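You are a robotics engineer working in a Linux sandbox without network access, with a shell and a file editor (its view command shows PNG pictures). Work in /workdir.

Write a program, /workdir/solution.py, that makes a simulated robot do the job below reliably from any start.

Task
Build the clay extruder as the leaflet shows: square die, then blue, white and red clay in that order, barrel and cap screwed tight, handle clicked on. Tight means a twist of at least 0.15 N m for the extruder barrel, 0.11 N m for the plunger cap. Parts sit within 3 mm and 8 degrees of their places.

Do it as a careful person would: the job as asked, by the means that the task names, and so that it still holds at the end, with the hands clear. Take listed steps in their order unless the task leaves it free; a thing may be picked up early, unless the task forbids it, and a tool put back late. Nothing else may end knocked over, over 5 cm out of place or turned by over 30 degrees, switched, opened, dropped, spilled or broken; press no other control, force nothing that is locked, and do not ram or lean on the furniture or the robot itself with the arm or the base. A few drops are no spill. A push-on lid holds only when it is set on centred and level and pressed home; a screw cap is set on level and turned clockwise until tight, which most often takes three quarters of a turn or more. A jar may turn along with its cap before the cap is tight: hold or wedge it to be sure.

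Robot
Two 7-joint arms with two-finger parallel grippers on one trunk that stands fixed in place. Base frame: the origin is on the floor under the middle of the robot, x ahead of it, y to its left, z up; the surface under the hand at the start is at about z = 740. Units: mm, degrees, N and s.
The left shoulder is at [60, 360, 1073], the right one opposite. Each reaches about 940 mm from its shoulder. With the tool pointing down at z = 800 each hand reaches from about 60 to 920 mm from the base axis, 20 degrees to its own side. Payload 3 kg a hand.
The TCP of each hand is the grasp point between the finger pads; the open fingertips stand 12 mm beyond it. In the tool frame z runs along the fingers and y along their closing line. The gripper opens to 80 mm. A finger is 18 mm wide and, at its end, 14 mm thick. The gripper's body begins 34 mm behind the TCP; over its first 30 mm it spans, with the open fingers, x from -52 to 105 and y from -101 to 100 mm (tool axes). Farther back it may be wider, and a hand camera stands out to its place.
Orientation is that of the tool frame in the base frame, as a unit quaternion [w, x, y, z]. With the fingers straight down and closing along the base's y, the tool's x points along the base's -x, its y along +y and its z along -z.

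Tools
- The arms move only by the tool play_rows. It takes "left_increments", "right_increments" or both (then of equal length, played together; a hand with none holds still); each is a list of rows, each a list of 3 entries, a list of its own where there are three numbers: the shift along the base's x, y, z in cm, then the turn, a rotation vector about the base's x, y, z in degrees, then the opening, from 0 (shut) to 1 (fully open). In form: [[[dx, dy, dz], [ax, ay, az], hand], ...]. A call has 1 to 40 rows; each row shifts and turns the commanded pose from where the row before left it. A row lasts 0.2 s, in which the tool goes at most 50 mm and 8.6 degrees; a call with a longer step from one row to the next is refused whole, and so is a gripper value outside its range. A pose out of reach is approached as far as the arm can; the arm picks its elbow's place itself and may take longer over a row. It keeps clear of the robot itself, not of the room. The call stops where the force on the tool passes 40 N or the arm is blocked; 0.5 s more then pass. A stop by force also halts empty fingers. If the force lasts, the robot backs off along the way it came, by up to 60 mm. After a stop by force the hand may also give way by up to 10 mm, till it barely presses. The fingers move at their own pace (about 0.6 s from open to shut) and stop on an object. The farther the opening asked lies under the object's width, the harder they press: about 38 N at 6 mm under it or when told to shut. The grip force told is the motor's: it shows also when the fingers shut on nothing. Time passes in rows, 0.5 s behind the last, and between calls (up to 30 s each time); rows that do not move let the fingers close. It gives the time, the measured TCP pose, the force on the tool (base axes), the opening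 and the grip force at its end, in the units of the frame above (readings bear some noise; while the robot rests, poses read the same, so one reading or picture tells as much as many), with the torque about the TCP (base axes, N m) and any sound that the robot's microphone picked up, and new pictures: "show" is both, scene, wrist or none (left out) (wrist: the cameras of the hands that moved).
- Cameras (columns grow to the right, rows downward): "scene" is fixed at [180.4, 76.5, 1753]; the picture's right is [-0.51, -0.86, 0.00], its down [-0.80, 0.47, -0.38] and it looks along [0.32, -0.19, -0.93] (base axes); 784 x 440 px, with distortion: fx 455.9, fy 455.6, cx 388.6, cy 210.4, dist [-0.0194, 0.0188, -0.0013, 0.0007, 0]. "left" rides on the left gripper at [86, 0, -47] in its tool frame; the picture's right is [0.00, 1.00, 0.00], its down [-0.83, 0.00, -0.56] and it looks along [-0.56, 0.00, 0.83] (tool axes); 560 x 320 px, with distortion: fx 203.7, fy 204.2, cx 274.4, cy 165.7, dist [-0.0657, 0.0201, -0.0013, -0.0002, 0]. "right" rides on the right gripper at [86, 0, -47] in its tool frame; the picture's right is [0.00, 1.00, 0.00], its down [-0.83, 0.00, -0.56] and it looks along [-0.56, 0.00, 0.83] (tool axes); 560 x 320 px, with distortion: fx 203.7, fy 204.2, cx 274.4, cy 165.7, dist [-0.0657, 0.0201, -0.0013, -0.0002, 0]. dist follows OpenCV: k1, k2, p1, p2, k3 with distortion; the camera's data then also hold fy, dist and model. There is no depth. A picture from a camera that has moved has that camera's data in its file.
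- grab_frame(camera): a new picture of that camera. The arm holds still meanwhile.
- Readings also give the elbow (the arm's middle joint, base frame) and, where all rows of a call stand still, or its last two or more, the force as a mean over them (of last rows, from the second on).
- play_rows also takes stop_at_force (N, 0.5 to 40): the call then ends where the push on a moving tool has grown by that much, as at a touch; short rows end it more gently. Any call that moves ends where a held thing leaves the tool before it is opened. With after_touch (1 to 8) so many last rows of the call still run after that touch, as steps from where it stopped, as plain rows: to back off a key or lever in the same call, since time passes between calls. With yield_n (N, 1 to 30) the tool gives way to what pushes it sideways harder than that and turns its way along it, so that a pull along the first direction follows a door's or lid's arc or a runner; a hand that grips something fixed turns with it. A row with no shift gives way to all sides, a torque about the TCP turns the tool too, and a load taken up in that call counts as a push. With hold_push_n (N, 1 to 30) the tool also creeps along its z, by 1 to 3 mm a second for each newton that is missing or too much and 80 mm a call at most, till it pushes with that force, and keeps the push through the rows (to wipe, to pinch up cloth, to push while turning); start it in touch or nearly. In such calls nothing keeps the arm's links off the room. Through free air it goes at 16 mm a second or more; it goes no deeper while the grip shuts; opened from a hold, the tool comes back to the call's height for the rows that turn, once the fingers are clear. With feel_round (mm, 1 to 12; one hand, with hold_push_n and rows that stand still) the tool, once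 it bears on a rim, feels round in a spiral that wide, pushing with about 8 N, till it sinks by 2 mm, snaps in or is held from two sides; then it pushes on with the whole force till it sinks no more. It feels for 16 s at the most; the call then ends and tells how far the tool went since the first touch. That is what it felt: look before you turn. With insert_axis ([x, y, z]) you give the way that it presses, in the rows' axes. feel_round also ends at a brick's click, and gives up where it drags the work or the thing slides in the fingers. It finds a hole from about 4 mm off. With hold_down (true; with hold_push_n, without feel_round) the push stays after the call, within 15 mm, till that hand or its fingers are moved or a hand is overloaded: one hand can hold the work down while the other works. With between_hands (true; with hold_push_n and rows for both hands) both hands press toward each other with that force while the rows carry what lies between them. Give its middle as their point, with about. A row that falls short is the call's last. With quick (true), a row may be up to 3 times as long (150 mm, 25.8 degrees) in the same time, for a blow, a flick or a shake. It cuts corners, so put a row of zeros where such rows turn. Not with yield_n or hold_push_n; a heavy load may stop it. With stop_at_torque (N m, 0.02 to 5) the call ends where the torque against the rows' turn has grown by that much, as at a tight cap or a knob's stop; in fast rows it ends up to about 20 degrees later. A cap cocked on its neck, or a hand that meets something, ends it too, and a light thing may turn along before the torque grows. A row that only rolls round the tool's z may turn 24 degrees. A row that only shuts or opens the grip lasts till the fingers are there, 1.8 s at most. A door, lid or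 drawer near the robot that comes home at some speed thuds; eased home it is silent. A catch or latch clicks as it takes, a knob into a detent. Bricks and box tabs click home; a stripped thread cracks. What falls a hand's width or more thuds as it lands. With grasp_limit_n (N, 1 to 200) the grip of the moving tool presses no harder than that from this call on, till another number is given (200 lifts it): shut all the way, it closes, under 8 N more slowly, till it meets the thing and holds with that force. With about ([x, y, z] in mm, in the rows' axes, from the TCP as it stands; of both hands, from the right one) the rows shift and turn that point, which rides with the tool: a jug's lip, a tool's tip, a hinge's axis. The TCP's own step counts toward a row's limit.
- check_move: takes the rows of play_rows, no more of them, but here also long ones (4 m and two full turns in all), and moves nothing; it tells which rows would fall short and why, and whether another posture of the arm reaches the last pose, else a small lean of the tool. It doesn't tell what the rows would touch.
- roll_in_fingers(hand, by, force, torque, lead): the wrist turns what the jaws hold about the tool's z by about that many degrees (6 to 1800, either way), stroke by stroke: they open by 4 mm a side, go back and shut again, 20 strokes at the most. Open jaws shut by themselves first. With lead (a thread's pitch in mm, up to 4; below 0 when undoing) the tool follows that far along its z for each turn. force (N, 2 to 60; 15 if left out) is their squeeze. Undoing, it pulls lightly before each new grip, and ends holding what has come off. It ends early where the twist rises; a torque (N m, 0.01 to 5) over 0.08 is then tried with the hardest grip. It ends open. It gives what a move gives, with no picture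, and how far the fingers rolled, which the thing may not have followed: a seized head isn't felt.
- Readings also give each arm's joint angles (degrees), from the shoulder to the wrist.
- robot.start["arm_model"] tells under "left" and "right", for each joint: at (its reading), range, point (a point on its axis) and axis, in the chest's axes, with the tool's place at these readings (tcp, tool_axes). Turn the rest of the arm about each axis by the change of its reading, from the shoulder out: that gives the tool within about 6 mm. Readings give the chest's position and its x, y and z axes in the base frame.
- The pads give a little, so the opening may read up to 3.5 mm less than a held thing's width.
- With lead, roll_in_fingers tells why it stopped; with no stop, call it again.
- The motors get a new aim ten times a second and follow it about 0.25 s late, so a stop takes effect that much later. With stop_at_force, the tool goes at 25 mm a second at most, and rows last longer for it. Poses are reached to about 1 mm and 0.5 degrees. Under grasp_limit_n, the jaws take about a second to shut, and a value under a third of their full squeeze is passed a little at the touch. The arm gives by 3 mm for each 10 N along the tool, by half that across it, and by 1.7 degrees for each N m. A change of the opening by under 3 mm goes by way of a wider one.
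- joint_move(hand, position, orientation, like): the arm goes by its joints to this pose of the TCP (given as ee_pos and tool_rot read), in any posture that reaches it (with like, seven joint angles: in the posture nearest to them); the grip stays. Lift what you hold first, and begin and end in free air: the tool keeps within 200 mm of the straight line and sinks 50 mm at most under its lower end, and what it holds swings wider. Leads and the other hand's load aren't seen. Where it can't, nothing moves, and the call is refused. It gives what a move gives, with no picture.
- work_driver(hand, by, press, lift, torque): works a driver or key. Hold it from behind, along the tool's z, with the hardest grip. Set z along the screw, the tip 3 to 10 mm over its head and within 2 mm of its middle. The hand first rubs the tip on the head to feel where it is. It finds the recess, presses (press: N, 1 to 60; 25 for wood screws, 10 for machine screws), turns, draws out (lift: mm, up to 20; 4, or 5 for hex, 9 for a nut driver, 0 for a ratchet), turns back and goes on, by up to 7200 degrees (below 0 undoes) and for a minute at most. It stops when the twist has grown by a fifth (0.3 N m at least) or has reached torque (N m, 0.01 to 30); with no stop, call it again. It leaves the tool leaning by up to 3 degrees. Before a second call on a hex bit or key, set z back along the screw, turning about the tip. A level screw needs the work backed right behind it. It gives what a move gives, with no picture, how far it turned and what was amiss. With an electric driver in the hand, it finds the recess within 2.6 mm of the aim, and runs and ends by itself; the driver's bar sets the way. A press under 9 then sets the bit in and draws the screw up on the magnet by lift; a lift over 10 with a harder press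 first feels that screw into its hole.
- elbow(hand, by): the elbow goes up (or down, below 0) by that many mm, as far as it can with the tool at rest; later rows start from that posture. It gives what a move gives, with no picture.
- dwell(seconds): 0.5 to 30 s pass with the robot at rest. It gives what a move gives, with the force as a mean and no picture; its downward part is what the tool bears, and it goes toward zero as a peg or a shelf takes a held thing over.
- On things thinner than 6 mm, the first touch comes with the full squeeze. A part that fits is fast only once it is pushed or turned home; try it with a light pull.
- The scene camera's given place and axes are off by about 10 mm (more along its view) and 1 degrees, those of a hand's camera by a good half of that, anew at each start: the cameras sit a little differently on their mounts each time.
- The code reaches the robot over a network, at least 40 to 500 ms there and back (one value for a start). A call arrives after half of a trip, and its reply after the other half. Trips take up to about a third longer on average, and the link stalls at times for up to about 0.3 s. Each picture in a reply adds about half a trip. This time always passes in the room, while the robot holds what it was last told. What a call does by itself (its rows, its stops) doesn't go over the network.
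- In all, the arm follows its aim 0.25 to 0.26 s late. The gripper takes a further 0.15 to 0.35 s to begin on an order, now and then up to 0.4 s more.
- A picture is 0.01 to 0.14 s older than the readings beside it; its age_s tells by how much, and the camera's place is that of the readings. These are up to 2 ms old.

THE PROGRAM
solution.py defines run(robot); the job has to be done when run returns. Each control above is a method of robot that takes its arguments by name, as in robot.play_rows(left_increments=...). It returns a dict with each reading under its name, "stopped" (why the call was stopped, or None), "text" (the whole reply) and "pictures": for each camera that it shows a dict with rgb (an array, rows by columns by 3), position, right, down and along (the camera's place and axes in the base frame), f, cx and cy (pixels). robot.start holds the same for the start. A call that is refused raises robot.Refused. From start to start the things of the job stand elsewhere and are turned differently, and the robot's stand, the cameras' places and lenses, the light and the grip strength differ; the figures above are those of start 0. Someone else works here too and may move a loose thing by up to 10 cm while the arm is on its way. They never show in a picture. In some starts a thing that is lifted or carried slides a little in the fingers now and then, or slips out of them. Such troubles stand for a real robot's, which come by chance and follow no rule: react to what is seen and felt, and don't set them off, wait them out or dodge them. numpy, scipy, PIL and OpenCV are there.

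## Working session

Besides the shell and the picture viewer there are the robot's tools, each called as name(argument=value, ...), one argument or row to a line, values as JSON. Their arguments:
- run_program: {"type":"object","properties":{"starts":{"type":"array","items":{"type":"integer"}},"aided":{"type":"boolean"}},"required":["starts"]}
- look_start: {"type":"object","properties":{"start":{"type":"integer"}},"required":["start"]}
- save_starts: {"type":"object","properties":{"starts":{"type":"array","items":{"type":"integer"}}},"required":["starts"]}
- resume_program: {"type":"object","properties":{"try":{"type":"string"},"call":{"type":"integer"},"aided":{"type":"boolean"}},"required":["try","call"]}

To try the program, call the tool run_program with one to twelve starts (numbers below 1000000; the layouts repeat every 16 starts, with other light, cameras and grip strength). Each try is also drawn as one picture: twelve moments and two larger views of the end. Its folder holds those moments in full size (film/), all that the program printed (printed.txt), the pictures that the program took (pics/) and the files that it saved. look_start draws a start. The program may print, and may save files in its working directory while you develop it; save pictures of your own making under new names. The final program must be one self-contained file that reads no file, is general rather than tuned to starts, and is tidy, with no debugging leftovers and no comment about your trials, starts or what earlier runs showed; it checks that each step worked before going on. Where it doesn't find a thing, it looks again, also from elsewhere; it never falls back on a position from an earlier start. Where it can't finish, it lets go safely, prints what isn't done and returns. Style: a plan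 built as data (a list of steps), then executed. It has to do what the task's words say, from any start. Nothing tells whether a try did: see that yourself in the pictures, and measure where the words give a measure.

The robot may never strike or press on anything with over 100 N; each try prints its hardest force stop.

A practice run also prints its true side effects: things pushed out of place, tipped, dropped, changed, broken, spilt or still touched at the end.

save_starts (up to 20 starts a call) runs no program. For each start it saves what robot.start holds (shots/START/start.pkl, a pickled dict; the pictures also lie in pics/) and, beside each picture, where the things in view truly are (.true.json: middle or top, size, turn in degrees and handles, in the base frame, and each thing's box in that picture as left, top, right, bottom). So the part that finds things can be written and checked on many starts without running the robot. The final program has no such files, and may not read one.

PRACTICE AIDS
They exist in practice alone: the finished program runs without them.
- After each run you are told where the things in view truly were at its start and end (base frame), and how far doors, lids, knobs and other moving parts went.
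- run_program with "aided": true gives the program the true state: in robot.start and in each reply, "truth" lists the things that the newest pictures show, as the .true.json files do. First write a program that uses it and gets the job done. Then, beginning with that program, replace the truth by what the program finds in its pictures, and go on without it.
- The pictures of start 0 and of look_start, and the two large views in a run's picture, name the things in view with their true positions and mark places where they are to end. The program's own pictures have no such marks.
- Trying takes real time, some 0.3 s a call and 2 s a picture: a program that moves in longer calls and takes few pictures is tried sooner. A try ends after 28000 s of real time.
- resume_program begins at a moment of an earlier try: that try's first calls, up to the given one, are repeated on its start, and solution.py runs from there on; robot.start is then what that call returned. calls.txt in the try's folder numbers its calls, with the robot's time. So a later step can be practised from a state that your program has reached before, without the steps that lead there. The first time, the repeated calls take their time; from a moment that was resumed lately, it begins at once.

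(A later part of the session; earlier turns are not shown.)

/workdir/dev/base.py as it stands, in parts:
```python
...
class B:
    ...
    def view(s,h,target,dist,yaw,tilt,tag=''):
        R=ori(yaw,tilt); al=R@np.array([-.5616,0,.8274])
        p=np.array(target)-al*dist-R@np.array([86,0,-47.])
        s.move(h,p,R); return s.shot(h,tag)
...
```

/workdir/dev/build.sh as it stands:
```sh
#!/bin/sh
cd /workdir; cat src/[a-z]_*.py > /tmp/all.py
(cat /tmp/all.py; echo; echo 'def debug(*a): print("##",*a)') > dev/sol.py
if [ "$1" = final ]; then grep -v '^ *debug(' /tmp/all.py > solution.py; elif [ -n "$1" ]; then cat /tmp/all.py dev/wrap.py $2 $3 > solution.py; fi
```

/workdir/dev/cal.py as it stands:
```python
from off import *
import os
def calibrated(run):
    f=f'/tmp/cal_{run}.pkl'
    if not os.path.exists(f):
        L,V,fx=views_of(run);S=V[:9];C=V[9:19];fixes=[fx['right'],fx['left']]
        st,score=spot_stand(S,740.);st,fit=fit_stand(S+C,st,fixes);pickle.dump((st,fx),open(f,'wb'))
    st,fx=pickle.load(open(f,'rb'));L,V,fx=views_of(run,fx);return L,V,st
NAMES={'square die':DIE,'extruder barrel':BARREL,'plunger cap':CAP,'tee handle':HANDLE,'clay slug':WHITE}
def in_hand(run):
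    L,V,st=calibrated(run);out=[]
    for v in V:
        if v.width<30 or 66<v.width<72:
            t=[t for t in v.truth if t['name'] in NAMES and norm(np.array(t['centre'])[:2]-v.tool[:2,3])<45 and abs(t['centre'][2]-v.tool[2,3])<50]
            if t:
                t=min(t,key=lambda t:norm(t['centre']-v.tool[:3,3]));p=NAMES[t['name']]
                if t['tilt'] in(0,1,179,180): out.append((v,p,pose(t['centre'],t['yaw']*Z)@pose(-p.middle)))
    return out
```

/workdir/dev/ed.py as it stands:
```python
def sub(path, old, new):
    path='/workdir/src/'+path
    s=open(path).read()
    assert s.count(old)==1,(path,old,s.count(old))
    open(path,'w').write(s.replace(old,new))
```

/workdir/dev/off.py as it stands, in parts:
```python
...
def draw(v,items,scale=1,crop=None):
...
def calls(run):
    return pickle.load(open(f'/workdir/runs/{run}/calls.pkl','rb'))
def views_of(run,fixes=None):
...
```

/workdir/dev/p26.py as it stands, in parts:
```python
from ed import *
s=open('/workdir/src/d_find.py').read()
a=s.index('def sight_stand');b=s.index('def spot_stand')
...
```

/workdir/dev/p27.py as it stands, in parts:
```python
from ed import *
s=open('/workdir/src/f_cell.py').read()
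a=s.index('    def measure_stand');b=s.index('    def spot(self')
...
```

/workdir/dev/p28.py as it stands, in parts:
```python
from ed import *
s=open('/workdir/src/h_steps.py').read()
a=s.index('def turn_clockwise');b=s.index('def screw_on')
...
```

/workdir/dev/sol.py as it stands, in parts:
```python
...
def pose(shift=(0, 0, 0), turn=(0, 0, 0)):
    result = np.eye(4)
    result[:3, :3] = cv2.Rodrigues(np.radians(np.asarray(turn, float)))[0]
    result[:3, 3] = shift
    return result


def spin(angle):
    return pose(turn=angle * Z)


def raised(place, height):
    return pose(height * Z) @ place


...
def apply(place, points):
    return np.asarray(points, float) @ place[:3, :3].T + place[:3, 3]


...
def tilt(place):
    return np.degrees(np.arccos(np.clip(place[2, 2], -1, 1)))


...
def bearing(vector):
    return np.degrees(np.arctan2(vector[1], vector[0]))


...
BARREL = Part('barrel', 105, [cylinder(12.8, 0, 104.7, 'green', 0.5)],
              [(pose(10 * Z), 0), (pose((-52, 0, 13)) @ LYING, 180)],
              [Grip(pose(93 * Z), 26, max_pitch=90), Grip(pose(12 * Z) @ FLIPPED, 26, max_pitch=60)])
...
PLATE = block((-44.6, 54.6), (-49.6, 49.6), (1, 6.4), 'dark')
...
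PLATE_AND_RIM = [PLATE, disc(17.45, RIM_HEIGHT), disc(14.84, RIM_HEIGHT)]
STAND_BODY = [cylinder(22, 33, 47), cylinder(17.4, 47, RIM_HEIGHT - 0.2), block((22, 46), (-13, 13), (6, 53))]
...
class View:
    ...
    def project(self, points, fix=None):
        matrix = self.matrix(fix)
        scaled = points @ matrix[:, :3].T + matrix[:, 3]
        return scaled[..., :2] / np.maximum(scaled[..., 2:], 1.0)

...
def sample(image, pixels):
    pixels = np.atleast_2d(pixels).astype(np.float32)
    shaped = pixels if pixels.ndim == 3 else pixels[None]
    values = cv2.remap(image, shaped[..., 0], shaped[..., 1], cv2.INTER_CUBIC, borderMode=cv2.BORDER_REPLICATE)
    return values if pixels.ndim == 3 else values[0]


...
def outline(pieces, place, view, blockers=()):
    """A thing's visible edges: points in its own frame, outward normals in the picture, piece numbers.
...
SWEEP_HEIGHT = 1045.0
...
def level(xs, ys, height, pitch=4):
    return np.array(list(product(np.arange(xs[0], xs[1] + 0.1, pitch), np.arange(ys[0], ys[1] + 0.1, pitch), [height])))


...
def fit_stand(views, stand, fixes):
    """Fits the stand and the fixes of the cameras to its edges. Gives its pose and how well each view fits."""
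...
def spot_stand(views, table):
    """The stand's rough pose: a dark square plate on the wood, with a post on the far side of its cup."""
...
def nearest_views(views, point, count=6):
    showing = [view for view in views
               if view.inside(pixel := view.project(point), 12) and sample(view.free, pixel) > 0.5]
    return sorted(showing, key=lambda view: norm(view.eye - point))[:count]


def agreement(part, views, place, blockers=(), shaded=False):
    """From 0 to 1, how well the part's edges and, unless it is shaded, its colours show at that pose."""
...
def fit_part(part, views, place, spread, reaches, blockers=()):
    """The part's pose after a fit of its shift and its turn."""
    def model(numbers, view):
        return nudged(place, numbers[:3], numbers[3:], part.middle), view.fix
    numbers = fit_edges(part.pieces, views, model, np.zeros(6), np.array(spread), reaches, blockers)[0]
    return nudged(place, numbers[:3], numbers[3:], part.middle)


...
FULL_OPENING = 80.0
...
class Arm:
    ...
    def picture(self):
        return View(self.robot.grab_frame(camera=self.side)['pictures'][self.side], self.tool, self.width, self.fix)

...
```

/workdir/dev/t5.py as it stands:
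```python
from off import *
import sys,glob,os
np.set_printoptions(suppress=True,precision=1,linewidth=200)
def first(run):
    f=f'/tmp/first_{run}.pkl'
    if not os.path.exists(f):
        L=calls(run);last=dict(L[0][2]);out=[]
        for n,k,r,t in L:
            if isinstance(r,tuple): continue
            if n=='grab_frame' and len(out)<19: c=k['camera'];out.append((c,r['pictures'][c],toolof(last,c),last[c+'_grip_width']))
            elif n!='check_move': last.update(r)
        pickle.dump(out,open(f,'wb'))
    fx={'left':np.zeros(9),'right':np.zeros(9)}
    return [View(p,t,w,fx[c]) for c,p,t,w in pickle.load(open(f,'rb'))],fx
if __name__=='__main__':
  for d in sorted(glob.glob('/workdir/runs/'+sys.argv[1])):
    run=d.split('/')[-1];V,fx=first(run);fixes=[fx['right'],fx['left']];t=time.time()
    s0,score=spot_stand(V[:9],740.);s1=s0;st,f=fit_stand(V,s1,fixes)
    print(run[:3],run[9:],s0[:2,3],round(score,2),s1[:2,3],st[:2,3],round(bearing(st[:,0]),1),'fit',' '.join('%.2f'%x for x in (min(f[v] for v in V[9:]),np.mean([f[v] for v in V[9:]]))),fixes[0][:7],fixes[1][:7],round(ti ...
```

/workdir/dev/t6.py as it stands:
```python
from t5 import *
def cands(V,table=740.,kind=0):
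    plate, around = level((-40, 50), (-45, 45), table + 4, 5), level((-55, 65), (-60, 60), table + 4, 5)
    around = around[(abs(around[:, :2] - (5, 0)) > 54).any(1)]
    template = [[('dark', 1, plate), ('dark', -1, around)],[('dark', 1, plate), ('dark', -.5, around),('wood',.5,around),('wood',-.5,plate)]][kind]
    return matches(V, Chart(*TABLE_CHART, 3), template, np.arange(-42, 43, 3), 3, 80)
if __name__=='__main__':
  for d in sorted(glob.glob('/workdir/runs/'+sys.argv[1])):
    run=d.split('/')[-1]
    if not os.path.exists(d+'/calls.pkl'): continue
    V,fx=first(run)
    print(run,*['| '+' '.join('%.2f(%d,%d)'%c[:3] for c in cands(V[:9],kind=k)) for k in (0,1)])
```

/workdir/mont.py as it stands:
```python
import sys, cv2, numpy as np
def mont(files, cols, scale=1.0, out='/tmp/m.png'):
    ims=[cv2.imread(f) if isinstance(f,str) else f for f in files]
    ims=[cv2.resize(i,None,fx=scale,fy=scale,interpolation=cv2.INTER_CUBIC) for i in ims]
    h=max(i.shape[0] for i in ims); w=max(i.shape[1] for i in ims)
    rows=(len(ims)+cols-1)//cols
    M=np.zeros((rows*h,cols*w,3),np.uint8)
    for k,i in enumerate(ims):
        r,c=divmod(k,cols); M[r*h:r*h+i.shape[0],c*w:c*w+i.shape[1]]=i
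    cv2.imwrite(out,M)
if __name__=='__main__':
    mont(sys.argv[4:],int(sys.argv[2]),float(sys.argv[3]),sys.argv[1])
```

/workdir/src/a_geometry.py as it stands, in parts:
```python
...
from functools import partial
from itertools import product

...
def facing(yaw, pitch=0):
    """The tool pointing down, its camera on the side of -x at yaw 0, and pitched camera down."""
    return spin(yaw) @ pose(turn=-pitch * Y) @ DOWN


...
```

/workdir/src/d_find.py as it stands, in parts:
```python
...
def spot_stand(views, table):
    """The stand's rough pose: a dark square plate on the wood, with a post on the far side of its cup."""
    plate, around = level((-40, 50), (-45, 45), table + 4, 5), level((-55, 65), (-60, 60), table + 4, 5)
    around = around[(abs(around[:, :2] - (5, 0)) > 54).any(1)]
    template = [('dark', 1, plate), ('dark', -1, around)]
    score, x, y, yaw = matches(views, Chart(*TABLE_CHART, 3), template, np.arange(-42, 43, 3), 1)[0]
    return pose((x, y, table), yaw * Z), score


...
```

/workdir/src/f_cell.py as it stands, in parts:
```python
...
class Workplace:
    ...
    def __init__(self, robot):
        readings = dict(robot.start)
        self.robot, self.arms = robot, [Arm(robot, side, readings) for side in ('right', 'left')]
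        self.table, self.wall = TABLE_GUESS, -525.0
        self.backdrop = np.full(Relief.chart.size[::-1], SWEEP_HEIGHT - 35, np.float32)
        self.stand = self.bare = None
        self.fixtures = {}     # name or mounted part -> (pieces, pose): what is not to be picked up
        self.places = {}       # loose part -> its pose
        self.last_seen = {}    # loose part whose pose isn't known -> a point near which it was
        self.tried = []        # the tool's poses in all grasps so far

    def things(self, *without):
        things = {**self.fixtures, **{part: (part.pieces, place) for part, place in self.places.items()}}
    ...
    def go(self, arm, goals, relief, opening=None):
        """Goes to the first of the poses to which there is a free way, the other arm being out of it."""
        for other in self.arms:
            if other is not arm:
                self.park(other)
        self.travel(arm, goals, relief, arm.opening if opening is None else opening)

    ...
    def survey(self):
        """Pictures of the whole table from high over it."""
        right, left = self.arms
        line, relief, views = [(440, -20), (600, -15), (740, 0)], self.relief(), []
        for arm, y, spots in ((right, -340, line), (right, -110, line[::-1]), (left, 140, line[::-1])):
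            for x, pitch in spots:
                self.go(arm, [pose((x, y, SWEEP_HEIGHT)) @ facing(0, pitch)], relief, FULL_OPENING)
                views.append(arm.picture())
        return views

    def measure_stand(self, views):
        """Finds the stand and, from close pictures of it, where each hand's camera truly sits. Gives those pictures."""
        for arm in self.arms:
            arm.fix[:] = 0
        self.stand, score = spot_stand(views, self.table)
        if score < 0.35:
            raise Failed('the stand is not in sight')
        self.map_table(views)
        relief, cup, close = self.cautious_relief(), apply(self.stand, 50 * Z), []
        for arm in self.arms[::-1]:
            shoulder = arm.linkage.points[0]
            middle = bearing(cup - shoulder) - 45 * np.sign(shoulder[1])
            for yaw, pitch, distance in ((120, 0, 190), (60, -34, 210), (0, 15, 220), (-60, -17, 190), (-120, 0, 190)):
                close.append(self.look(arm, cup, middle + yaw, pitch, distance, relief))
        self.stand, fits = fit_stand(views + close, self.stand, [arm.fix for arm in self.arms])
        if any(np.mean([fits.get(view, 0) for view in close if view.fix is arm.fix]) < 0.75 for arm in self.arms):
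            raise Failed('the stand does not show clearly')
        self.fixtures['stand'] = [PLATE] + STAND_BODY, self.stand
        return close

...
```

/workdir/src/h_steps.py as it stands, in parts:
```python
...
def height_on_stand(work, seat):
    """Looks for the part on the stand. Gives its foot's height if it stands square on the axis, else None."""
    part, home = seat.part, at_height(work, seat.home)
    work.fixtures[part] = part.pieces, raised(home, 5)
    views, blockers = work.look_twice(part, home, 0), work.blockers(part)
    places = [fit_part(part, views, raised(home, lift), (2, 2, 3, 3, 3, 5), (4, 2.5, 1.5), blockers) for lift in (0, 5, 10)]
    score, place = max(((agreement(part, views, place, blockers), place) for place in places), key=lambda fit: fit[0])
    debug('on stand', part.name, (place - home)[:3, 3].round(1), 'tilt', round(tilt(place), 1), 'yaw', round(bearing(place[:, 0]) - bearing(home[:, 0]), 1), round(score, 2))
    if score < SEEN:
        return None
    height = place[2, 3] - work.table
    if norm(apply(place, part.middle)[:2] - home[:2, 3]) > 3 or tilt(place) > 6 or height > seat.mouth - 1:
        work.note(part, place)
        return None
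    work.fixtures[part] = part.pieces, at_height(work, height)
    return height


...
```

```bash
cd /workdir/dev; cat > t7.py <<'EOF'
from t6 import *
def edge(view, stand):
    points, normals, _ = (column[::3] for column in outline(PLATE_AND_RIM, stand, view, [(STAND_BODY, stand)]))
    if len(points) < 35: return None
    pixels, shifts = view.project(apply(stand, points)), level((-12, 12), (-12, 12), 0, 1)[:, None, :2]
    tries = np.vstack([pixels + growth * (pixels - pixels.mean(0)) + shifts for growth in np.arange(-4, 5) * 0.02])
    outer, inner = (sample(view.lab, tries + side * normals) for side in (1.2, -1.2))
    return np.minimum(norm(outer - inner, axis=2), 25).mean(1).max()/25
for d in sorted(glob.glob('/workdir/runs/'+sys.argv[1])):
    run=d.split('/')[-1]
    V,fx=first(run);o=[]
    for s,x,y,yaw in cands(V[:9],kind=1):
        st=pose((x,y,740),yaw*Z);e=[edge(v,st) for v in nearest_views(V[:9],st[:3,3],4)]
        o.append('%.2f e%.2f'%(s,np.mean([k for k in e if k is not None] or [0])))
    print(run,o)
EOF
time python t7.py '02[4789]*'; grep -n -E '^##' ../runs/029_start82/out.txt | head -60
```

```text
024_start48 ['1.29 e0.71', '0.73 e0.00', '0.60 e0.57']
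024_start53 ['0.96 e0.72', '0.58 e0.28', '0.49 e0.00']
027_start64 ['1.23 e0.72', '0.82 e0.00', '0.61 e0.62']
027_start65 ['1.21 e0.76', '0.67 e0.30', '0.59 e0.46']
027_start66 ['1.19 e0.74', '0.71 e0.07', '0.70 e0.00']
027_start67 ['1.16 e0.85', '0.62 e0.61', '0.57 e0.29']
027_start68 ['1.03 e0.77', '0.68 e0.34', '0.66 e0.00']
027_start69 ['1.24 e0.76', '0.59 e0.00', '0.57 e0.27']
027_start70 ['1.08 e0.55', '0.79 e0.20', '0.79 e0.00']
027_start71 ['1.17 e0.78', '0.62 e0.00', '0.58 e0.12']
028_start72 ['1.25 e0.82', '0.68 e0.00', '0.58 e0.76']
028_start73 ['1.13 e0.86', '0.72 e0.00', '0.60 e0.00']
028_start74 ['1.05 e0.61', '0.74 e0.00', '0.55 e0.00']
028_start75 ['1.19 e0.76', '0.78 e0.00', '0.64 e0.00']
028_start76 ['1.19 e0.65', '0.79 e0.00', '0.56 e0.47']
028_start77 ['1.13 e0.84', '0.64 e0.00', '0.55 e0.00']
028_start78 ['1.16 e0.65', '0.76 e0.00', '0.66 e0.24']
028_start79 ['1.23 e0.60', '0.78 e0.00', '0.60 e0.00']
029_start73 ['1.12 e0.87', '0.72 e0.00', '0.59 e0.00']
029_start74 ['1.04 e0.60', '0.73 e0.00', '0.56 e0.00']
029_start75 ['1.19 e0.74', '0.78 e0.00', '0.65 e0.28']
029_start82 ['1.03 e0.66', '0.64 e0.00', '0.62 e0.09']
1:## STEP find the stand and the parts
47:## TROUBLE the stand does not show clearly
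48:## STEP find the stand and the parts
91:## TROUBLE the stand does not show clearly
92:## STEP find the stand and the parts
135:## TROUBLE the stand does not show clearly
136:## STEP find the stand and the parts
180:## TROUBLE the stand does not show clearly
181:## STEP find the stand and the parts
222:## STEP lay the square die in the cup
228:## examine square die [574.4 191.4 761. ] 0 16 0.87
229:## neighbour barrel 0 0.0
234:## examine barrel [672.2 125.  802.5] 0 2 0.85
238:## way square die left 0.0 pitch 0 open 49.0 to [710. -30. 796.]
240:## hover square die [-0.4  0.6 -0. ] 0.87
249:## in hand square die [ 0.2  0.5 -3.3] 0.84 1
250:## held square die [710.2 -29.6 824.8] -3
261:## feed square die False -2.0 of -1.5 [-0.8  0.6]
269:## hole 0.97 [array([-1.1,  0. , -0.9]), array([-1.1,  0.1,  1.7]), array([-1.1,  0. , 87. ])]
270:## STEP clear the way
277:## examine blue clay [825.8   7.4 750.1] 0 8 0.93
278:## neighbour barrel 1 0.46
285:## examine barrel [671.9 125.  802.5] 0 2 0.86
286:## neighbour cap 2 0.82
290:## way blue clay left 8.7 pitch 22 open 43.0 to [ 570. -190.  740.]
292:## hover blue clay [ 0.  -0.7  0. ] 0.98
307:## in hand blue clay [ 0.3  2.  -3.6] 0.81 1
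308:## held blue clay [ 570.6 -189.7  772.5] -79
321:## examine blue clay [ 571.3 -191.   750. ] 0 -76 0.8
326:## examine handle [702.1 -99.4 750.2] 0 163 0.89
327:## neighbour barrel 0 0.0
334:## examine barrel [672.2 124.8 802.5] 0 1 0.89
335:## neighbour cap 2 0.92
339:## way handle right 9.4 pitch 8 open 80.0 to [ 550. -270.  740.]
341:## hover handle [ 0.  -1.8 -0. ] 0.74
352:## in hand handle [ 1.6 -2.7  1.2] 0.79 1
353:## held handle [ 550.5 -269.7  776.7] -178
363:## examine handle [ 550.5 -270.8  749.6] 0 -180 0.9
364:## STEP screw the barrel in
370:## examine barrel [672.1 124.8 802.6] 0 2 0.87
373:## way barrel left 0.0 pitch 0 open 50.0 to [710. -30. 796.]
375:## hover barrel [-0.3 -0.6 -0. ] 0.92
384:## in hand barrel [ 1.3  0.5 -0.5] 0.7 1
385:## held barrel [709.8 -30.5 873.8] 60
397:## feed barrel True 3.5 of 8.0 [0.3 0.4]
405:## on stand barrel [ 0.6 -2.5  2.8] tilt 0.4 yaw 1.9 0.85
417:## stroke barrel  879.3 [-0.01  0.    0.03] [-4.9  1.1  3.5] [ 44.  -22.8  76.7]
431:## stroke barrel  878.9 [-0.03  0.08  0.  ] [-0.9 -1.4  6.1] [ 44.4 -23.4  76.4]
442:## stroke barrel  879.1 [-0.05  0.03  0.  ] [-3.7 -1.5  5.4] [ 43.3 -22.1  77.1]
455:## stroke barrel  879.2 [-0.08  0.06 -0.02] [-4.3 -1.   6.8] [ 43.8 -22.6  76.9]
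465:## stroke barrel  878.7 [-0.01  0.05  0.04] [-2.1  0.3  5.2] [ 44.2 -23.1  76.8]
474:## stroke barrel  879.7 [ 0.01  0.06 -0.01] [-3.2 -0.4  4.7] [ 44.2 -23.1  76.7]
483:## stroke barrel  878.6 [-0.03  0.04  0.06] [-1.1 -1.3  6.9] [ 43.5 -22.1  77.1]
493:## stroke barrel stopped in row 8  879.9 [ 0.09  0.07 -0.06] [1.4 1.5 0. ] [ 30.4  -4.5 -24.7]
500:## on stand barrel [ 0.6 -2.2 -1.3] tilt 0.1 yaw 2.4 0.84
501:## STEP drop in the blue clay
507:## examine blue clay [ 571.3 -191.1  750. ] 0 -77 0.84
510:## way blue clay right 0.0 pitch 0 open 43.0 to [710. -30. 893.]
512:## hover blue clay [-0.7 -0.3  0. ] 0.9
521:## in hand blue clay [ 1.4 -1.9 -8.3] 0.83 16
real	0m20.973s
user	0m22.577s
sys	0m0.725s
```

```bash
cd /workdir/dev; grep -n -E '^## (on stand|examine|hole|bore)' ../runs/029_start82/out.txt | tail -22; sed -n 398,406p ../runs/029_start82/out.txt | cut -c1-250; cat > t8.py <<'EOF'
from off import *
np.set_printoptions(suppress=True,precision=2,linewidth=200)
L,V,fx=views_of('029_start82');fixes=[fx['right'],fx['left']]
S=V[76:85];C=V[85:95]
s0,score=spot_stand(S,740.);print(s0[:3,3],score)
st,f=fit_stand(S+C,s0,fixes);print(st[:3,3],bearing(st[:,0]),fixes,[round(f.get(v,-1),2) for v in S+C])
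W=[v for v in V if 395<v.n<400 or 383<v.n<395]
print([(v.n,v.side,v.tag) for v in V[95:135]])
ims=[draw(v,[(PLATE_AND_RIM,st)],2,380) for v in C]
cv2.imwrite('/tmp/m.png',np.vstack([np.hstack(ims[k:k+5]) for k in (0,5)]))
pickle.dump((st,fx),open('/tmp/cal_029_start82.pkl','wb'))
EOF
python t8.py
```

```text
269:## hole 0.97 [array([-1.1,  0. , -0.9]), array([-1.1,  0.1,  1.7]), array([-1.1,  0. , 87. ])]
277:## examine blue clay [825.8   7.4 750.1] 0 8 0.93
285:## examine barrel [671.9 125.  802.5] 0 2 0.86
321:## examine blue clay [ 571.3 -191.   750. ] 0 -76 0.8
326:## examine handle [702.1 -99.4 750.2] 0 163 0.89
334:## examine barrel [672.2 124.8 802.5] 0 1 0.89
363:## examine handle [ 550.5 -270.8  749.6] 0 -180 0.9
370:## examine barrel [672.1 124.8 802.6] 0 2 0.87
405:## on stand barrel [ 0.6 -2.5  2.8] tilt 0.4 yaw 1.9 0.85
500:## on stand barrel [ 0.6 -2.2 -1.3] tilt 0.1 yaw 2.4 0.84
507:## examine blue clay [ 571.3 -191.1  750. ] 0 -77 0.84
544:## bore [-1.27 -0.34  0.76]
550:## examine white clay [ 896.2 -370.2  750.2] 0 -11 0.8
584:## bore [-0.47 -0.16  0.29]
590:## examine red clay [ 764.7 -187.1  749.9] 0 9 0.9
622:## bore [-0.75  0.41  0.32]
628:## examine cap [ 825.6 -124.5  781.6] 0 -4 0.68
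633:## examine cap [ 825.8 -124.1  781.3] 0 -5 0.8
666:## on stand cap [ 0.2 -0.4  4.2] tilt 0.7 yaw -2.0 0.76
759:## on stand cap [ 0.2 -0.6 -0.3] tilt 0.4 yaw 1.6 0.82
783:## examine handle [ 550.7 -270.9  749.9] 0 -180 0.94
818:## on stand handle [ 0.1 -0.3 -0.8] tilt 0.3 yaw 0.5 0.72
[353] 557s play l 3 {'grasp_limit_n': 200} [709.9, -30.8, 888.7] F [0.6, -0.3, 0.1] Tz 0.03 w 42.6 E 206 
[354] 558s play l 2  [709.6, -31.6, 918.8] F [0.4, 0.2, -0.6] Tz 0.02 w 42.6 E 212 
[355] 564s join l 0  [419.8, 385.5, 1089.8] F [1.2, 0.2, 0.1] Tz 0.02 w 42.6 E 352 
[356] 566s join r 0  [715.7, -81.8, 952.5] F [0.8, 0.4, -0.1] Tz 0.0 w 80.1 E -279 
[357] PIC right [('extruder', [710.0, -30.0, 845.0], -84.0, 0)]
[358] 572s join r 0  [686.7, 15.6, 952.2] F [0.9, 0.6, 0.2] Tz -0.01 w 80.1 E -203 
[359] PIC right []
## on stand barrel [ 0.6 -2.5  2.8] tilt 0.4 yaw 1.9 0.85
[360] 574s play r 3 {'grasp_limit_n': 200} [686.7, 15.7, 952.3] F [-0.6, -0.1, 0.7] Tz 0.02 w 42.9 E -203 
[269. 511. 740.] 0.5653941631317139
[271.15 506.63 740.  ] 9.288431366854685 [array([-0.04, -0.86,  1.36,  0.01,  0.02,  0.08,  0.  ,  0.  ,  0.  ]), array([ 0.26, -0.49, -1.47,  0.08,  0.03, -0.01, -0.  , -0.  ,  0.  ])] [-1, -1, -1, -1, -1, -1, -1, -1, np.float64(0.18), -1, -1, -1, -1, -1, np.float64(0.37), -1, np.float64(0.0), -1, -1]
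[(215, 'left', 'lay the square die in the cup'), (217, 'left', 'lay the square die in the cup'), (219, 'left', 'lay the square die in the cup'), (221, 'left', 'lay the square die in the cup'), (225, 'left', 'lay the square die in the cup'), (233, 'left', 'lay the square die in the cup'), (250, 'right', 'lay the square die in the cup'), (254, 'right', 'clear the way'), (256, 'right', 'clear the way'), (260, 'left', 'clear the way'), (262, 'left', 'clear the way'), (266, 'left', 'clear the way'), (280, 'left', 'clear the way'), (290, 'right', 'clear the way'), (292, 'right', 'clear the way'), (294, 'right', 'clear the way'), (296, 'right', 'clear the way'), (300, 'left', 'clear the way'), (302, 'left', 'clear the way'), (306, 'right', 'clear the way'), (316, 'right', 'clear the way'), (323, 'right', 'clear the way'), (325, 'right', 'clear the way'), (328, 'left', 'screw the barrel in'), (330, 'left', 'screw the barrel in'), (333, 'left', 'screw the barrel in'), (341, 'left', 'screw the barrel in'), (357, 'right', 'screw the barrel in'), (359, 'right', 'screw the barrel in'), (443, 'right', 'screw the barrel in'), (445, 'right', 'screw the barrel in'), (448, 'right', 'drop in the blue clay'), (450, 'right', 'drop in the blue clay'), (453, 'right', 'drop in the blue clay'), (461, 'right', 'drop in the blue clay'), (481, 'right', 'drop in the blue clay'), (483, 'right', 'drop in the white clay'), (485, 'right', 'drop in the white clay'), (488, 'right', 'drop in the white clay'), (496, 'right', 'drop in the white clay')]
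```

```bash
cd /workdir/dev; python - <<'EOF'
from ed import sub
sub('d_find.py',"""    template = [('dark', 1, plate), ('dark', -1, around)]
""","""    template = [('dark', 1, plate), ('wood', -0.5, plate), ('wood', 0.5, around), ('dark', -0.5, around)]
""")
sub('f_cell.py',"if score < 0.35:","if score < 0.7:")
EOF
./build.sh; grep -h 'on stand' ../runs/02[3-9]*/out.txt | awk '{print}' | python -c "
import sys,re,numpy as np
D={}
for l in sys.stdin:
    n=l.split()[3];v=[float(x) for x in l.split('[')[1].split(']')[0].split()];t=l.split(']')[1].split()
    D.setdefault(n,[]).append(v+[float(t[1]),float(t[3]),float(t[4])])
np.set_printoptions(suppress=True,precision=2,linewidth=200)
for n,a in D.items():
    a=np.array(a);r=np.hypot(a[:,0],a[:,1]);print(n,len(a),'r',np.sort(r)[-8:],'z',np.sort(a[a[:,2]<2,2])[[0,1,2,-3,-2,-1]],'tilt',np.sort(a[:,3])[-4:],'score',np.sort(a[:,5])[:6])
"; python t8.py | head -3
```

```text
barrel 60 r [0.81 1.12 1.41 1.75 2.15 2.28 2.57 3.9 ] z [-4.4 -2.3 -2.2  1.   1.4  1.9] tilt [1.5 2.1 2.2 2.8] score [0.   0.   0.   0.   0.07 0.81]
cap 55 r [0.54 0.6  0.61 0.63 0.64 1.63 2.12 3.72] z [-1.6 -1.3 -1.3 -0.5 -0.3 -0.3] tilt [3.1 4.3 5.  5.9] score [0.02 0.03 0.08 0.12 0.76 0.78]
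handle 25 r [0.45 0.54 0.57 0.58 0.61 0.63 0.67 0.76] z [-2.6 -2.5 -2.2 -1.  -0.8 -0.7] tilt [1.  1.2 1.3 1.6] score [0.71 0.72 0.87 0.89 0.89 0.91]
[710. -35. 740.] 1.037919282913208
[710.15 -30.17 740.38] -0.0047832228379350635 [array([ 6.24, -6.6 , 11.29, -0.11, -0.05, -0.1 , -0.65, -0.88, -1.01]), array([-0.33,  3.64,  4.92,  0.01,  0.4 , -0.4 , -0.3 ,  0.04, -0.63])] [np.float64(1.0), np.float64(0.95), np.float64(0.94), np.float64(0.79), np.float64(0.91), np.float64(1.0), np.float64(0.97), np.float64(1.0), np.float64(1.0), np.float64(0.99), np.float64(0.99), np.float64(1.0), np.float64(0.99), np.float64(0.91), np.float64(0.98), np.float64(1.0), np.float64(0.92), np.float64(0.93), np.float64(0.99)]
[(215, 'left', 'lay the square die in the cup'), (217, 'left', 'lay the square die in the cup'), (219, 'left', 'lay the square die in the cup'), (221, 'left', 'lay the square die in the cup'), (225, 'left', 'lay the square die in the cup'), (233, 'left', 'lay the square die in the cup'), (250, 'right', 'lay the square die in the cup'), (254, 'right', 'clear the way'), (256, 'right', 'clear the way'), (260, 'left', 'clear the way'), (262, 'left', 'clear the way'), (266, 'left', 'clear the way'), (280, 'left', 'clear the way'), (290, 'right', 'clear the way'), (292, 'right', 'clear the way'), (294, 'right', 'clear the way'), (296, 'right', 'clear the way'), (300, 'left', 'clear the way'), (302, 'left', 'clear the way'), (306, 'right', 'clear the way'), (316, 'right', 'clear the way'), (323, 'right', 'clear the way'), (325, 'right', 'clear the way'), (328, 'left', 'screw the barrel in'), (330, 'left', 'screw the barrel in'), (333, 'left', 'screw the barrel in'), (341, 'left', 'screw the barrel in'), (357, 'right', 'screw the barrel in'), (359, 'right', 'screw the barrel in'),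 (443, 'right', 'screw the barrel in'), (445, 'right', 'screw the barrel in'), (448, 'right', 'drop in the blue clay'), (450, 'right', 'drop in the blue clay'), (453, 'right', 'drop in the blue clay'), (461, 'right', 'drop in the blue clay'), (481, 'right', 'drop in the blue clay'), (483, 'right', 'drop in the white clay'), (485, 'right', 'drop in the white clay'), (488, 'right', 'drop in the white clay'), (496, 'right', 'drop in the white clay')]
```

```bash
cd /workdir/dev; grep 'on stand' ../runs/02[3-9]*/out.txt | python -c "
import sys,re,numpy as np
for l in sys.stdin:
    v=[float(x) for x in l.split('[')[1].split(']')[0].split()]
    if np.hypot(*v[:2])>1 or v[2]<-1.5 or float(l.split()[-1])<.75: print(l.strip()[8:])
"; cat > t9.py <<'EOF'
from cal import *
np.set_printoptions(suppress=True,precision=2,linewidth=200)
L,V,st=calibrated('029_start82')
ims=[]
for pair,z in (((357,359),4.5),((443,445),0)):
    W=[v for v in V if v.n in pair];home=raised(st,48)@spin(90);bl=[([PLATE]+STAND_BODY,st)]
    for lift in (0,4.5,5,10):
        p=fit_part(BARREL,W,raised(home,lift),(2,2,3,3,3,5),(4,2.5,1.5),bl);print(lift,(p-home)[:3,3],tilt(p),agreement(BARREL,W,p,bl))
    print('true',agreement(BARREL,W,raised(home,z),bl))
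    ims+=[draw(v,[(BARREL.pieces,raised(home,z)),(PLATE_AND_RIM,st)],3,480) for v in W]
cv2.imwrite('/tmp/m.png',np.hstack(ims))
EOF
python t9.py
```

```text
023_start43/out.txt:## on stand cap [ 0.1  0.1 -1.6] tilt 0.3 yaw -10.6 0.9
023_start43/out.txt:## on stand handle [ 0.2  0.1 -2.6] tilt 0.1 yaw 0.1 0.99
023_start44/out.txt:## on stand barrel [-0.2 -0.1 -1.6] tilt 0.3 yaw 1.2 0.9
023_start44/out.txt:## on stand handle [ 0.2 -0.4 -2.2] tilt 0.4 yaw -0.0 0.95
023_start62/out.txt:## on stand handle [ 0.2 -0.  -1.8] tilt 0.2 yaw 1.2 0.98
024_start48/out.txt:## on stand barrel [-3.6  1.5 10.2] tilt 2.1 yaw -1.5 0.07
024_start48/out.txt:## on stand cap [ 2.2  3.  10.6] tilt 5.0 yaw 0.2 0.12
024_start48/out.txt:## on stand handle [-0.5 -0.2 -1.9] tilt 1.0 yaw 0.3 0.91
025_start52/out.txt:## on stand barrel [ 1.  -0.5  1.4] tilt 1.4 yaw 4.4 0.0
025_start59/out.txt:## on stand barrel [2.  0.8 1. ] tilt 2.8 yaw -2.5 0.0
025_start59/out.txt:## on stand cap [-0.1  0.6 14.6] tilt 3.1 yaw -9.0 0.02
026_start52/out.txt:## on stand barrel [ 1.4  0.2 -0. ] tilt 1.5 yaw 0.5 0.0
026_start52/out.txt:## on stand cap [-0.3 -1.6 14.8] tilt 4.3 yaw 3.9 0.03
026_start59/out.txt:## on stand barrel [ 1.7  0.4 -4.4] tilt 2.2 yaw 6.1 0.0
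026_start59/out.txt:## on stand cap [-1.5  1.5  4.4] tilt 5.9 yaw -4.7 0.08
027_start64/out.txt:## on stand barrel [ 0.2 -0.1 -1.8] tilt 0.1 yaw 21.6 0.91
027_start64/out.txt:## on stand handle [ 0.3 -0.3 -2.2] tilt 1.0 yaw 0.1 0.94
027_start65/out.txt:## on stand barrel [ 0.1 -0.  -2.2] tilt 0.1 yaw -0.4 0.87
027_start66/out.txt:## on stand barrel [-0.1 -0.3 -1.7] tilt 0.1 yaw -1.4 0.81
027_start67/out.txt:## on stand barrel [ 0.4  0.  -1.6] tilt 0.1 yaw -0.4 0.91
027_start67/out.txt:## on stand handle [-0.3 -0.2 -2.2] tilt 0.9 yaw 0.2 0.98
027_start69/out.txt:## on stand handle [ 0.4 -0.4 -1.6] tilt 0.8 yaw -0.2 0.97
027_start70/out.txt:## on stand handle [ 0.4  0.1 -2. ] tilt 0.8 yaw 1.4 0.98
027_start71/out.txt:## on stand handle [ 0.7  0.3 -2.1] tilt 1.3 yaw -0.2 0.97
028_start72/out.txt:## on stand handle [-0.1  0.1 -1.8] tilt 0.3 yaw -0.3 0.98
028_start76/out.txt:## on stand barrel [ 0.1 -0.6 -2.2] tilt 0.2 yaw -2.7 0.9
028_start76/out.txt:## on stand handle [ 0.2 -0.6 -1. ] tilt 1.2 yaw 0.5 0.71
028_start77/out.txt:## on stand handle [ 0.3 -0.6 -2.1] tilt 0.5 yaw -0.1 0.99
028_start78/out.txt:## on stand handle [ 0.   0.  -1.9] tilt 0.2 yaw 0.8 0.99
028_start79/out.txt:## on stand barrel [ 0.1  0.3 -1.6] tilt 0.2 yaw -2.5 0.87
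028_start79/out.txt:## on stand handle [-0.2 -0.1 -2.5] tilt 0.2 yaw -0.3 0.99
029_start73/out.txt:## on stand barrel [ 0.1  0.2 -2.3] tilt 0.1 yaw -2.8 0.91
029_start73/out.txt:## on stand handle [ 0.1 -0.1 -2. ] tilt 0.4 yaw -0.1 0.96
029_start74/out.txt:## on stand handle [-0.  -0.1 -1.6] tilt 0.5 yaw -0.0 0.95
029_start75/out.txt:## on stand handle [ 0.3 -0.  -1.8] tilt 1.0 yaw 0.0 0.98
029_start82/out.txt:## on stand barrel [ 0.6 -2.5  2.8] tilt 0.4 yaw 1.9 0.85
029_start82/out.txt:## on stand barrel [ 0.6 -2.2 -1.3] tilt 0.1 yaw 2.4 0.84
029_start82/out.txt:## on stand handle [ 0.1 -0.3 -0.8] tilt 0.3 yaw 0.5 0.72
0 [ 0.6  -2.43  2.82] 0.4567594730058545 0.8532088242450455
4.5 [ 0.68 -2.54  3.61] 0.503510452365634 0.7552617041993457
5 [ 0.63 -2.56  3.79] 0.6384843868627177 0.7602865478939977
10 [ 0.52 -2.23  7.96] 0.7078759686287689 0.6886594865957347
true 0.5422501481807167
0 [ 0.64 -2.19 -1.35] 0.15099288069610428 0.834103421725055
4.5 [ 0.45 -1.64  2.75] 0.8398832522529279 0.7421278895129848
5 [ 0.53 -1.87  2.84] 0.6662825620179896 0.7411532090032467
10 [ 0.45 -1.97  7.96] 0.6543007799745245 0.6869547910616562
true 0.577062878601718
```

View /tmp/m.png

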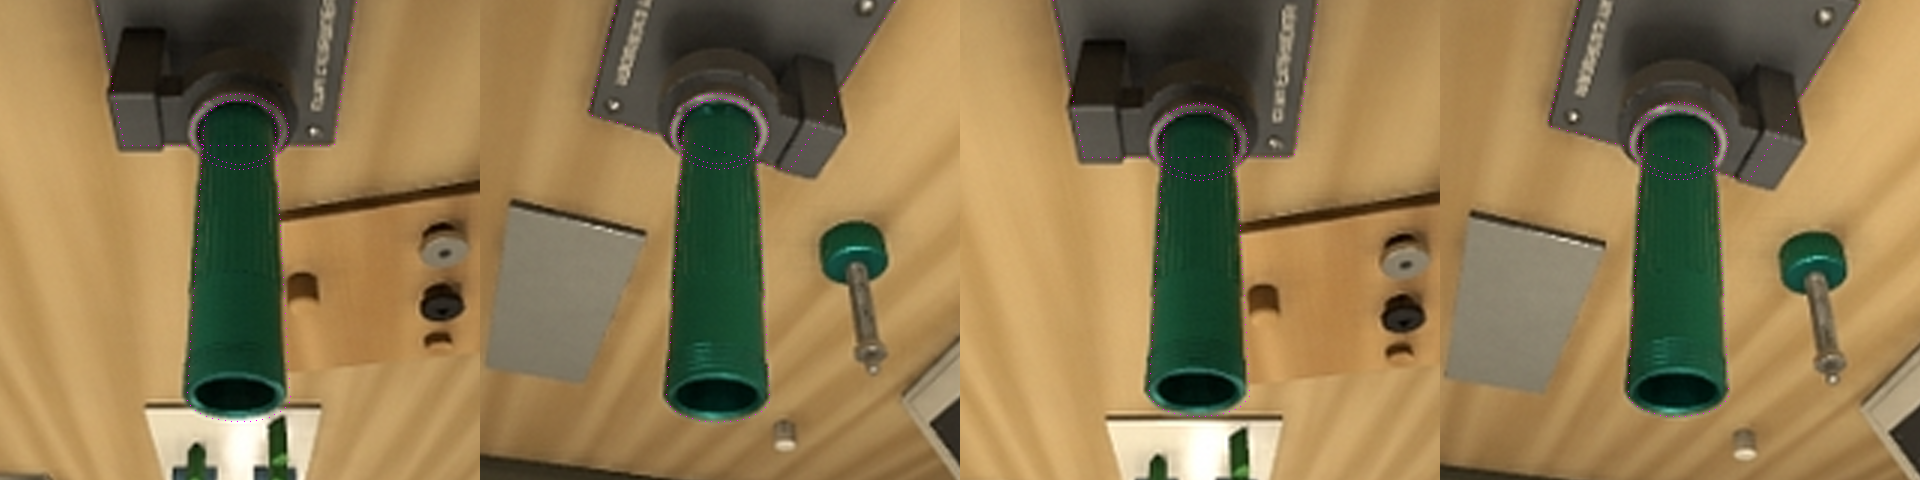

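```bash
cd /workdir/dev; python - <<'EOF'
from ed import sub
sub('h_steps.py',"- home[:2, 3]) > 3 or tilt","- home[:2, 3]) > 5 or tilt")
sub('f_cell.py','''        """Pictures of the whole table from high over it."""
        right, left = self.arms
        line, relief, views = [(440, -20), (600, -15), (740, 0)], self.relief(), []
        for arm, y, spots in ((right, -340, line), (right, -110, line[::-1]), (left, 140, line[::-1])):
            for x, pitch in spots:
                self.go(arm, [pose((x, y, SWEEP_HEIGHT)) @ facing(0, pitch)], relief, FULL_OPENING)
                views.append(arm.picture())
''','''        """Pictures of the whole table from high over it, from other places than the time before."""
        (right, left), sway = self.arms, next(self.sways)
        line, relief, views = [(440, -20), (600, -15), (740, 0)], self.relief(), []
        for arm, y, spots in ((right, -340, line), (right, -110, line[::-1]), (left, 140, line[::-1])):
            for x, pitch in spots:
                tools = [pose((x, y + 40 * k, SWEEP_HEIGHT)) @ facing(-25 * k, pitch) for k in (sway, 0)]
                self.go(arm, tools, relief, FULL_OPENING)
                views.append(arm.picture())
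''')
sub('f_cell.py',"""in all grasps so far
""","""in all grasps so far
        self.sways = cycle((0, 1, -1))
""")
sub('a_geometry.py',"import product","import cycle, product")
EOF
./build.sh; grep -ho "'heard': '[^']*'" ../runs/02*/out.txt | sort | uniq -c; cat > t10.py <<'EOF'
from off import *
import glob
for d in sorted(glob.glob('/workdir/runs/02[789]*')):
    run=d.split('/')[-1];L=calls(run);H={}
    for n,k,r,t in L:
        if isinstance(r,tuple): continue
        for x in r.get('truth') or []:
            if x['name'] in('plunger cap','extruder barrel','square die'): H.setdefault(t[:9],{})[x['name'][:4]]=(x['centre'][2],x['yaw'])
    T=[(r['stopped'] or '')[:150] for n,k,r,t in L if 'stop_at_torque' in k and t.startswith('tighten')]
    print(run,H.get('lay the s',{}).get('squa'),H.get('drop in t',{}).get('extr'),H.get('screw the'),H.get('click the'),T[-1:])
EOF
python t10.py
```

```text
      9 'heard': 'pop'
     43 'heard': 'snap'
     31 'heard': 'thud'
027_start64 (785.0, -91.0) (840.0, -104.0) {'squa': (785.0, -92.0), 'extr': (840.0, -104.0), 'plun': (925.0, -58.0)} {'squa': (785.0, -92.0), 'extr': (840.0, -105.0), 'plun': (925.0, -74.0)} ['stopped in row 20 (right hand): the torque grew by the amount asked; the commanded pose is now the measured one']
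027_start65 (785.0, -88.0) (841.0, -29.0) {'squa': (785.0, -90.0), 'extr': (840.0, -90.0), 'plun': (925.0, -136.0)} {'squa': (785.0, -90.0), 'extr': (840.0, -97.0), 'plun': (925.0, -158.0)} ['stopped in row 15 (left hand): the torque grew by the amount asked; the commanded pose is now the measured one']
027_start66 (785.0, -87.0) (840.0, -81.0) {'squa': (785.0, -88.0), 'extr': (840.0, -83.0), 'plun': (925.0, 27.0)} {'squa': (785.0, -88.0), 'extr': (840.0, -85.0), 'plun': (925.0, 10.0)} ['stopped in row 12 (right hand): the torque grew by the amount asked; the commanded pose is now the measured one']
027_start67 (785.0, -88.0) (840.0, -99.0) {'squa': (785.0, -88.0), 'extr': (840.0, -99.0), 'plun': (925.0, -82.0)} {'squa': (785.0, -89.0), 'extr': (840.0, -103.0), 'plun': (925.0, -99.0)} ['stopped in row 13 (left hand): the torque grew by the amount asked; the commanded pose is now the measured one']
027_start68 (785.0, -88.0) (840.0, -101.0) {'squa': (785.0, -88.0), 'extr': (840.0, -100.0), 'plun': (925.0, 72.0)} {'squa': (785.0, -89.0), 'extr': (840.0, -109.0), 'plun': (925.0, 53.0)} ['stopped in row 15 (right hand): the torque grew by the amount asked; the commanded pose is now the measured one']
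027_start69 (785.0, -87.0) (840.0, -107.0) {'squa': (785.0, -88.0), 'extr': (840.0, -108.0), 'plun': (925.0, 42.0)} {'squa': (785.0, -88.0), 'extr': (840.0, -111.0), 'plun': (925.0, 25.0)} ['stopped in row 13 (right hand): the torque grew by the amount asked; the commanded pose is now the measured one']
027_start70 (785.0, -101.0) (840.0, -87.0) {'squa': (785.0, -102.0), 'extr': (840.0, -87.0), 'plun': (925.0, -75.0)} {'squa': (785.0, -102.0), 'extr': (840.0, -89.0), 'plun': (925.0, -91.0)} ['stopped in row 13 (right hand): the torque grew by the amount asked; the commanded pose is now the measured one']
027_start71 (785.0, 174.0) (840.0, -101.0) {'squa': (785.0, 174.0), 'extr': (840.0, -101.0), 'plun': (925.0, 20.0)} {'squa': (785.0, 174.0), 'extr': (840.0, -105.0), 'plun': (925.0, 6.0)} ['stopped in row 13 (right hand): the torque grew by the amount asked; the commanded pose is now the measured one']
028_start72 (785.0, -90.0) (840.0, -89.0) {'squa': (785.0, -90.0), 'extr': (840.0, -89.0), 'plun': (925.0, 146.0)} {'squa': (785.0, -91.0), 'extr': (840.0, -91.0), 'plun': (925.0, 130.0)} ['stopped in row 14 (right hand): the torque grew by the amount asked; the commanded pose is now the measured one']
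028_start73 (761.0, -94.0) None None None []
028_start74 (785.0, -91.0) (840.0, -124.0) {'squa': (785.0, -91.0), 'extr': (840.0, -124.0), 'plun': (925.0, 162.0)} {'squa': (785.0, -92.0), 'extr': (840.0, -127.0), 'plun': (925.0, 148.0)} ['stopped in row 11 (left hand): the torque grew by the amount asked; the commanded pose is now the measured one']
028_start75 (785.0, -94.0) None {'squa': (785.0, -94.0), 'extr': (840.0, -96.0), 'plun': (781.0, 17.0)} None []
028_start76 (785.0, -93.0) (840.0, -94.0) {'squa': (785.0, -94.0), 'extr': (840.0, -95.0), 'plun': (925.0, 98.0)} {'squa': (785.0, -94.0), 'extr': (840.0, -101.0), 'plun': (925.0, 79.0)} ['stopped in row 14 (right hand): the torque grew by the amount asked; the commanded pose is now the measured one']
028_start77 (785.0, -84.0) (840.0, -98.0) {'squa': (785.0, -84.0), 'extr': (840.0, -98.0), 'plun': (925.0, 34.0)} {'squa': (785.0, -84.0), 'extr': (840.0, -101.0), 'plun': (925.0, 19.0)} ['stopped in row 12 (left hand): the torque grew by the amount asked; the commanded pose is now the measured one']
028_start78 (785.0, -92.0) (840.0, -107.0) {'squa': (785.0, -93.0), 'extr': (840.0, -108.0), 'plun': (925.0, 163.0)} {'squa': (785.0, -94.0), 'extr': (840.0, -113.0), 'plun': (925.0, 147.0)} ['stopped in row 12 (right hand): the torque grew by the amount asked; the commanded pose is now the measured one']
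028_start79 (785.0, -89.0) (840.0, -109.0) {'squa': (785.0, -89.0), 'extr': (840.0, -110.0), 'plun': (925.0, 125.0)} {'squa': (785.0, -90.0), 'extr': (840.0, -112.0), 'plun': (925.0, 110.0)} ['stopped in row 15 (right hand): the torque grew by the amount asked; the commanded pose is now the measured one']
029_start73 (785.0, -89.0) (840.0, -106.0) {'squa': (785.0, -89.0), 'extr': (840.0, -106.0), 'plun': (925.0, 93.0)} {'squa': (785.0, -89.0), 'extr': (840.0, -110.0), 'plun': (925.0, 77.0)} ['stopped in row 10 (left hand): the torque grew by the amount asked; the commanded pose is now the measured one']
029_start74 (785.0, -89.0) (840.0, -127.0) {'squa': (785.0, -89.0), 'extr': (840.0, -127.0), 'plun': (925.0, 163.0)} {'squa': (785.0, -90.0), 'extr': (840.0, -128.0), 'plun': (925.0, 151.0)} ['stopped in row 10 (left hand): the torque grew by the amount asked; the commanded pose is now the measured one']
029_start75 (785.0, -90.0) (840.0, -107.0) {'squa': (785.0, -90.0), 'extr': (840.0, -105.0), 'plun': (925.0, 19.0)} {'squa': (785.0, -90.0), 'extr': (840.0, -114.0), 'plun': (925.0, -1.0)} ['stopped in row 12 (right hand): the torque grew by the amount asked; the commanded pose is now the measured one']
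029_start82 (785.0, -90.0) (840.0, -91.0) {'squa': (785.0, -90.0), 'extr': (840.0, -90.0), 'plun': (925.0, 27.0)} {'squa': (785.0, -91.0), 'extr': (840.0, -99.0), 'plun': (925.0, 3.0)} ['stopped in row 14 (right hand): the torque grew by the amount asked; the commanded pose is now the measured one']
```

```bash
cd /workdir/dev; grep -n -B6 -A4 'stroke cap stopped' ../runs/029_start73/out.txt | tail -12 | cut -c1-260; tail -50 ../runs/029_start73/calls.txt | head -30 | cut -c1-150; cat x2.py | head -20
```

```text
--
503-[421] 858s play l 1 {'stop_at_force': 4} [559.6, -78.0, 898.0] F [0.3, 0.8, -0.4] Tz 0.02 w 52.9 E 230 
504-[422] 859s play l 1 {'stop_at_force': 4} [559.4, -77.7, 897.8] F [-0.1, 0.5, 0.7] Tz 0.0 w 52.9 E 230 
505-[423] 860s play l 1 {'stop_at_force': 4} [559.4, -77.7, 897.8] F [0.6, -1.1, -0.5] Tz -0.01 w 52.9 E 230 
506-[424] 861s play l 1 {'stop_at_force': 4} [560.2, -77.7, 897.2] F [0.1, -0.3, 0.3] Tz 0.07 w 52.9 E 234 
507-[425] 863s play l 3 {'grasp_limit_n': 200} [560.1, -77.6, 896.9] F [-0.4, -1.2, 0.9] Tz 0.0 w 35.1 E 234 
508-[426] 867s play l 24 {'stop_at_torque': 0.3} [560.6, -77.6, 897.0] F [0.8, -0.9, 0.1] Tz -0.1 w 35.1 E 234 {'stopped': 'stopped in row 10 (left hand): the torque grew by the amount asked; the commanded pose is now the measured one', 'stopped in row 10 (lef
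509:## stroke cap stopped in row 10 897.0 [-0.03  0.   -0.1 ] [ 0.8 -0.9  0.1] [31.1  2.8 59.5]
510-[427] 868s play l 3 {'grasp_limit_n': 200} [560.6, -77.7, 897.0] F [-0.2, 0.5, -0.7] Tz -0.01 w 52.0 E 234 
511-## STEP click the handle on
512-[428] 870s play l 2  [560.5, -77.5, 941.6] F [0.0, -0.6, -0.7] Tz 0.0 w 52.0 E 248 
513-[429] 875s join l 0  [419.9, 385.7, 1090.0] F [-0.9, -0.6, 0.7] Tz 0.01 w 52.0 E 351 
414 834.9 s grab_frame
415 839.2 s joint_move
416 839.5 s grab_frame
417 845.6 s joint_move
418 847.5 s play_rows
419 852.5 s joint_move
420 857.1 s play_rows
421 858.1 s play_rows
422 859.1 s play_rows
423 860.1 s play_rows
424 861.2 s play_rows
425 863.0 s play_rows
426 866.7 s play_rows
427 868.5 s play_rows
428 870.0 s play_rows
429 874.7 s joint_move
430 877.6 s joint_move
431 877.9 s grab_frame
432 880.4 s joint_move
433 880.7 s grab_frame
434 883.7 s play_rows
435 885.5 s play_rows
436 889.5 s joint_move
437 892.3 s play_rows
438 892.6 s grab_frame
439 894.7 s play_rows
440 895.8 s play_rows
441 896.8 s play_rows
442 898.6 s play_rows
443 900.6 s play_rows

# drop injection (practice only)
import os as _os
_carry=carry; _dropped=set(); _rng=np.random.default_rng(int(_time.time()*1000)%100000)
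DROPS={DIE:(10,25),BARREL:(15,25),BLUE:(60,10),CAP:(40,0),HANDLE:(60,0)}
def carry(work,arm,goals):
    part=arm.part
    if part in DROPS and part not in _dropped:
        _dropped.add(part); up,side=DROPS[part]; a=_rng.uniform(0,6.3)
        arm.glide(raised(arm.tool,up))
        arm.glide(nudged(arm.tool,(side*np.cos(a),side*np.sin(a),0),(12*np.cos(a),12*np.sin(a),0) if part in(CAP,HANDLE,BLUE,BARREL) else (0,0,0)))
        debug('DROP',part.name)
        arm.opening=arm.width+30; arm.part=None; arm.play([arm.tool]*5); arm.opening=0; arm.part=part
        arm.play([arm.tool]*4)
    return _carry(work,arm,goals)
```

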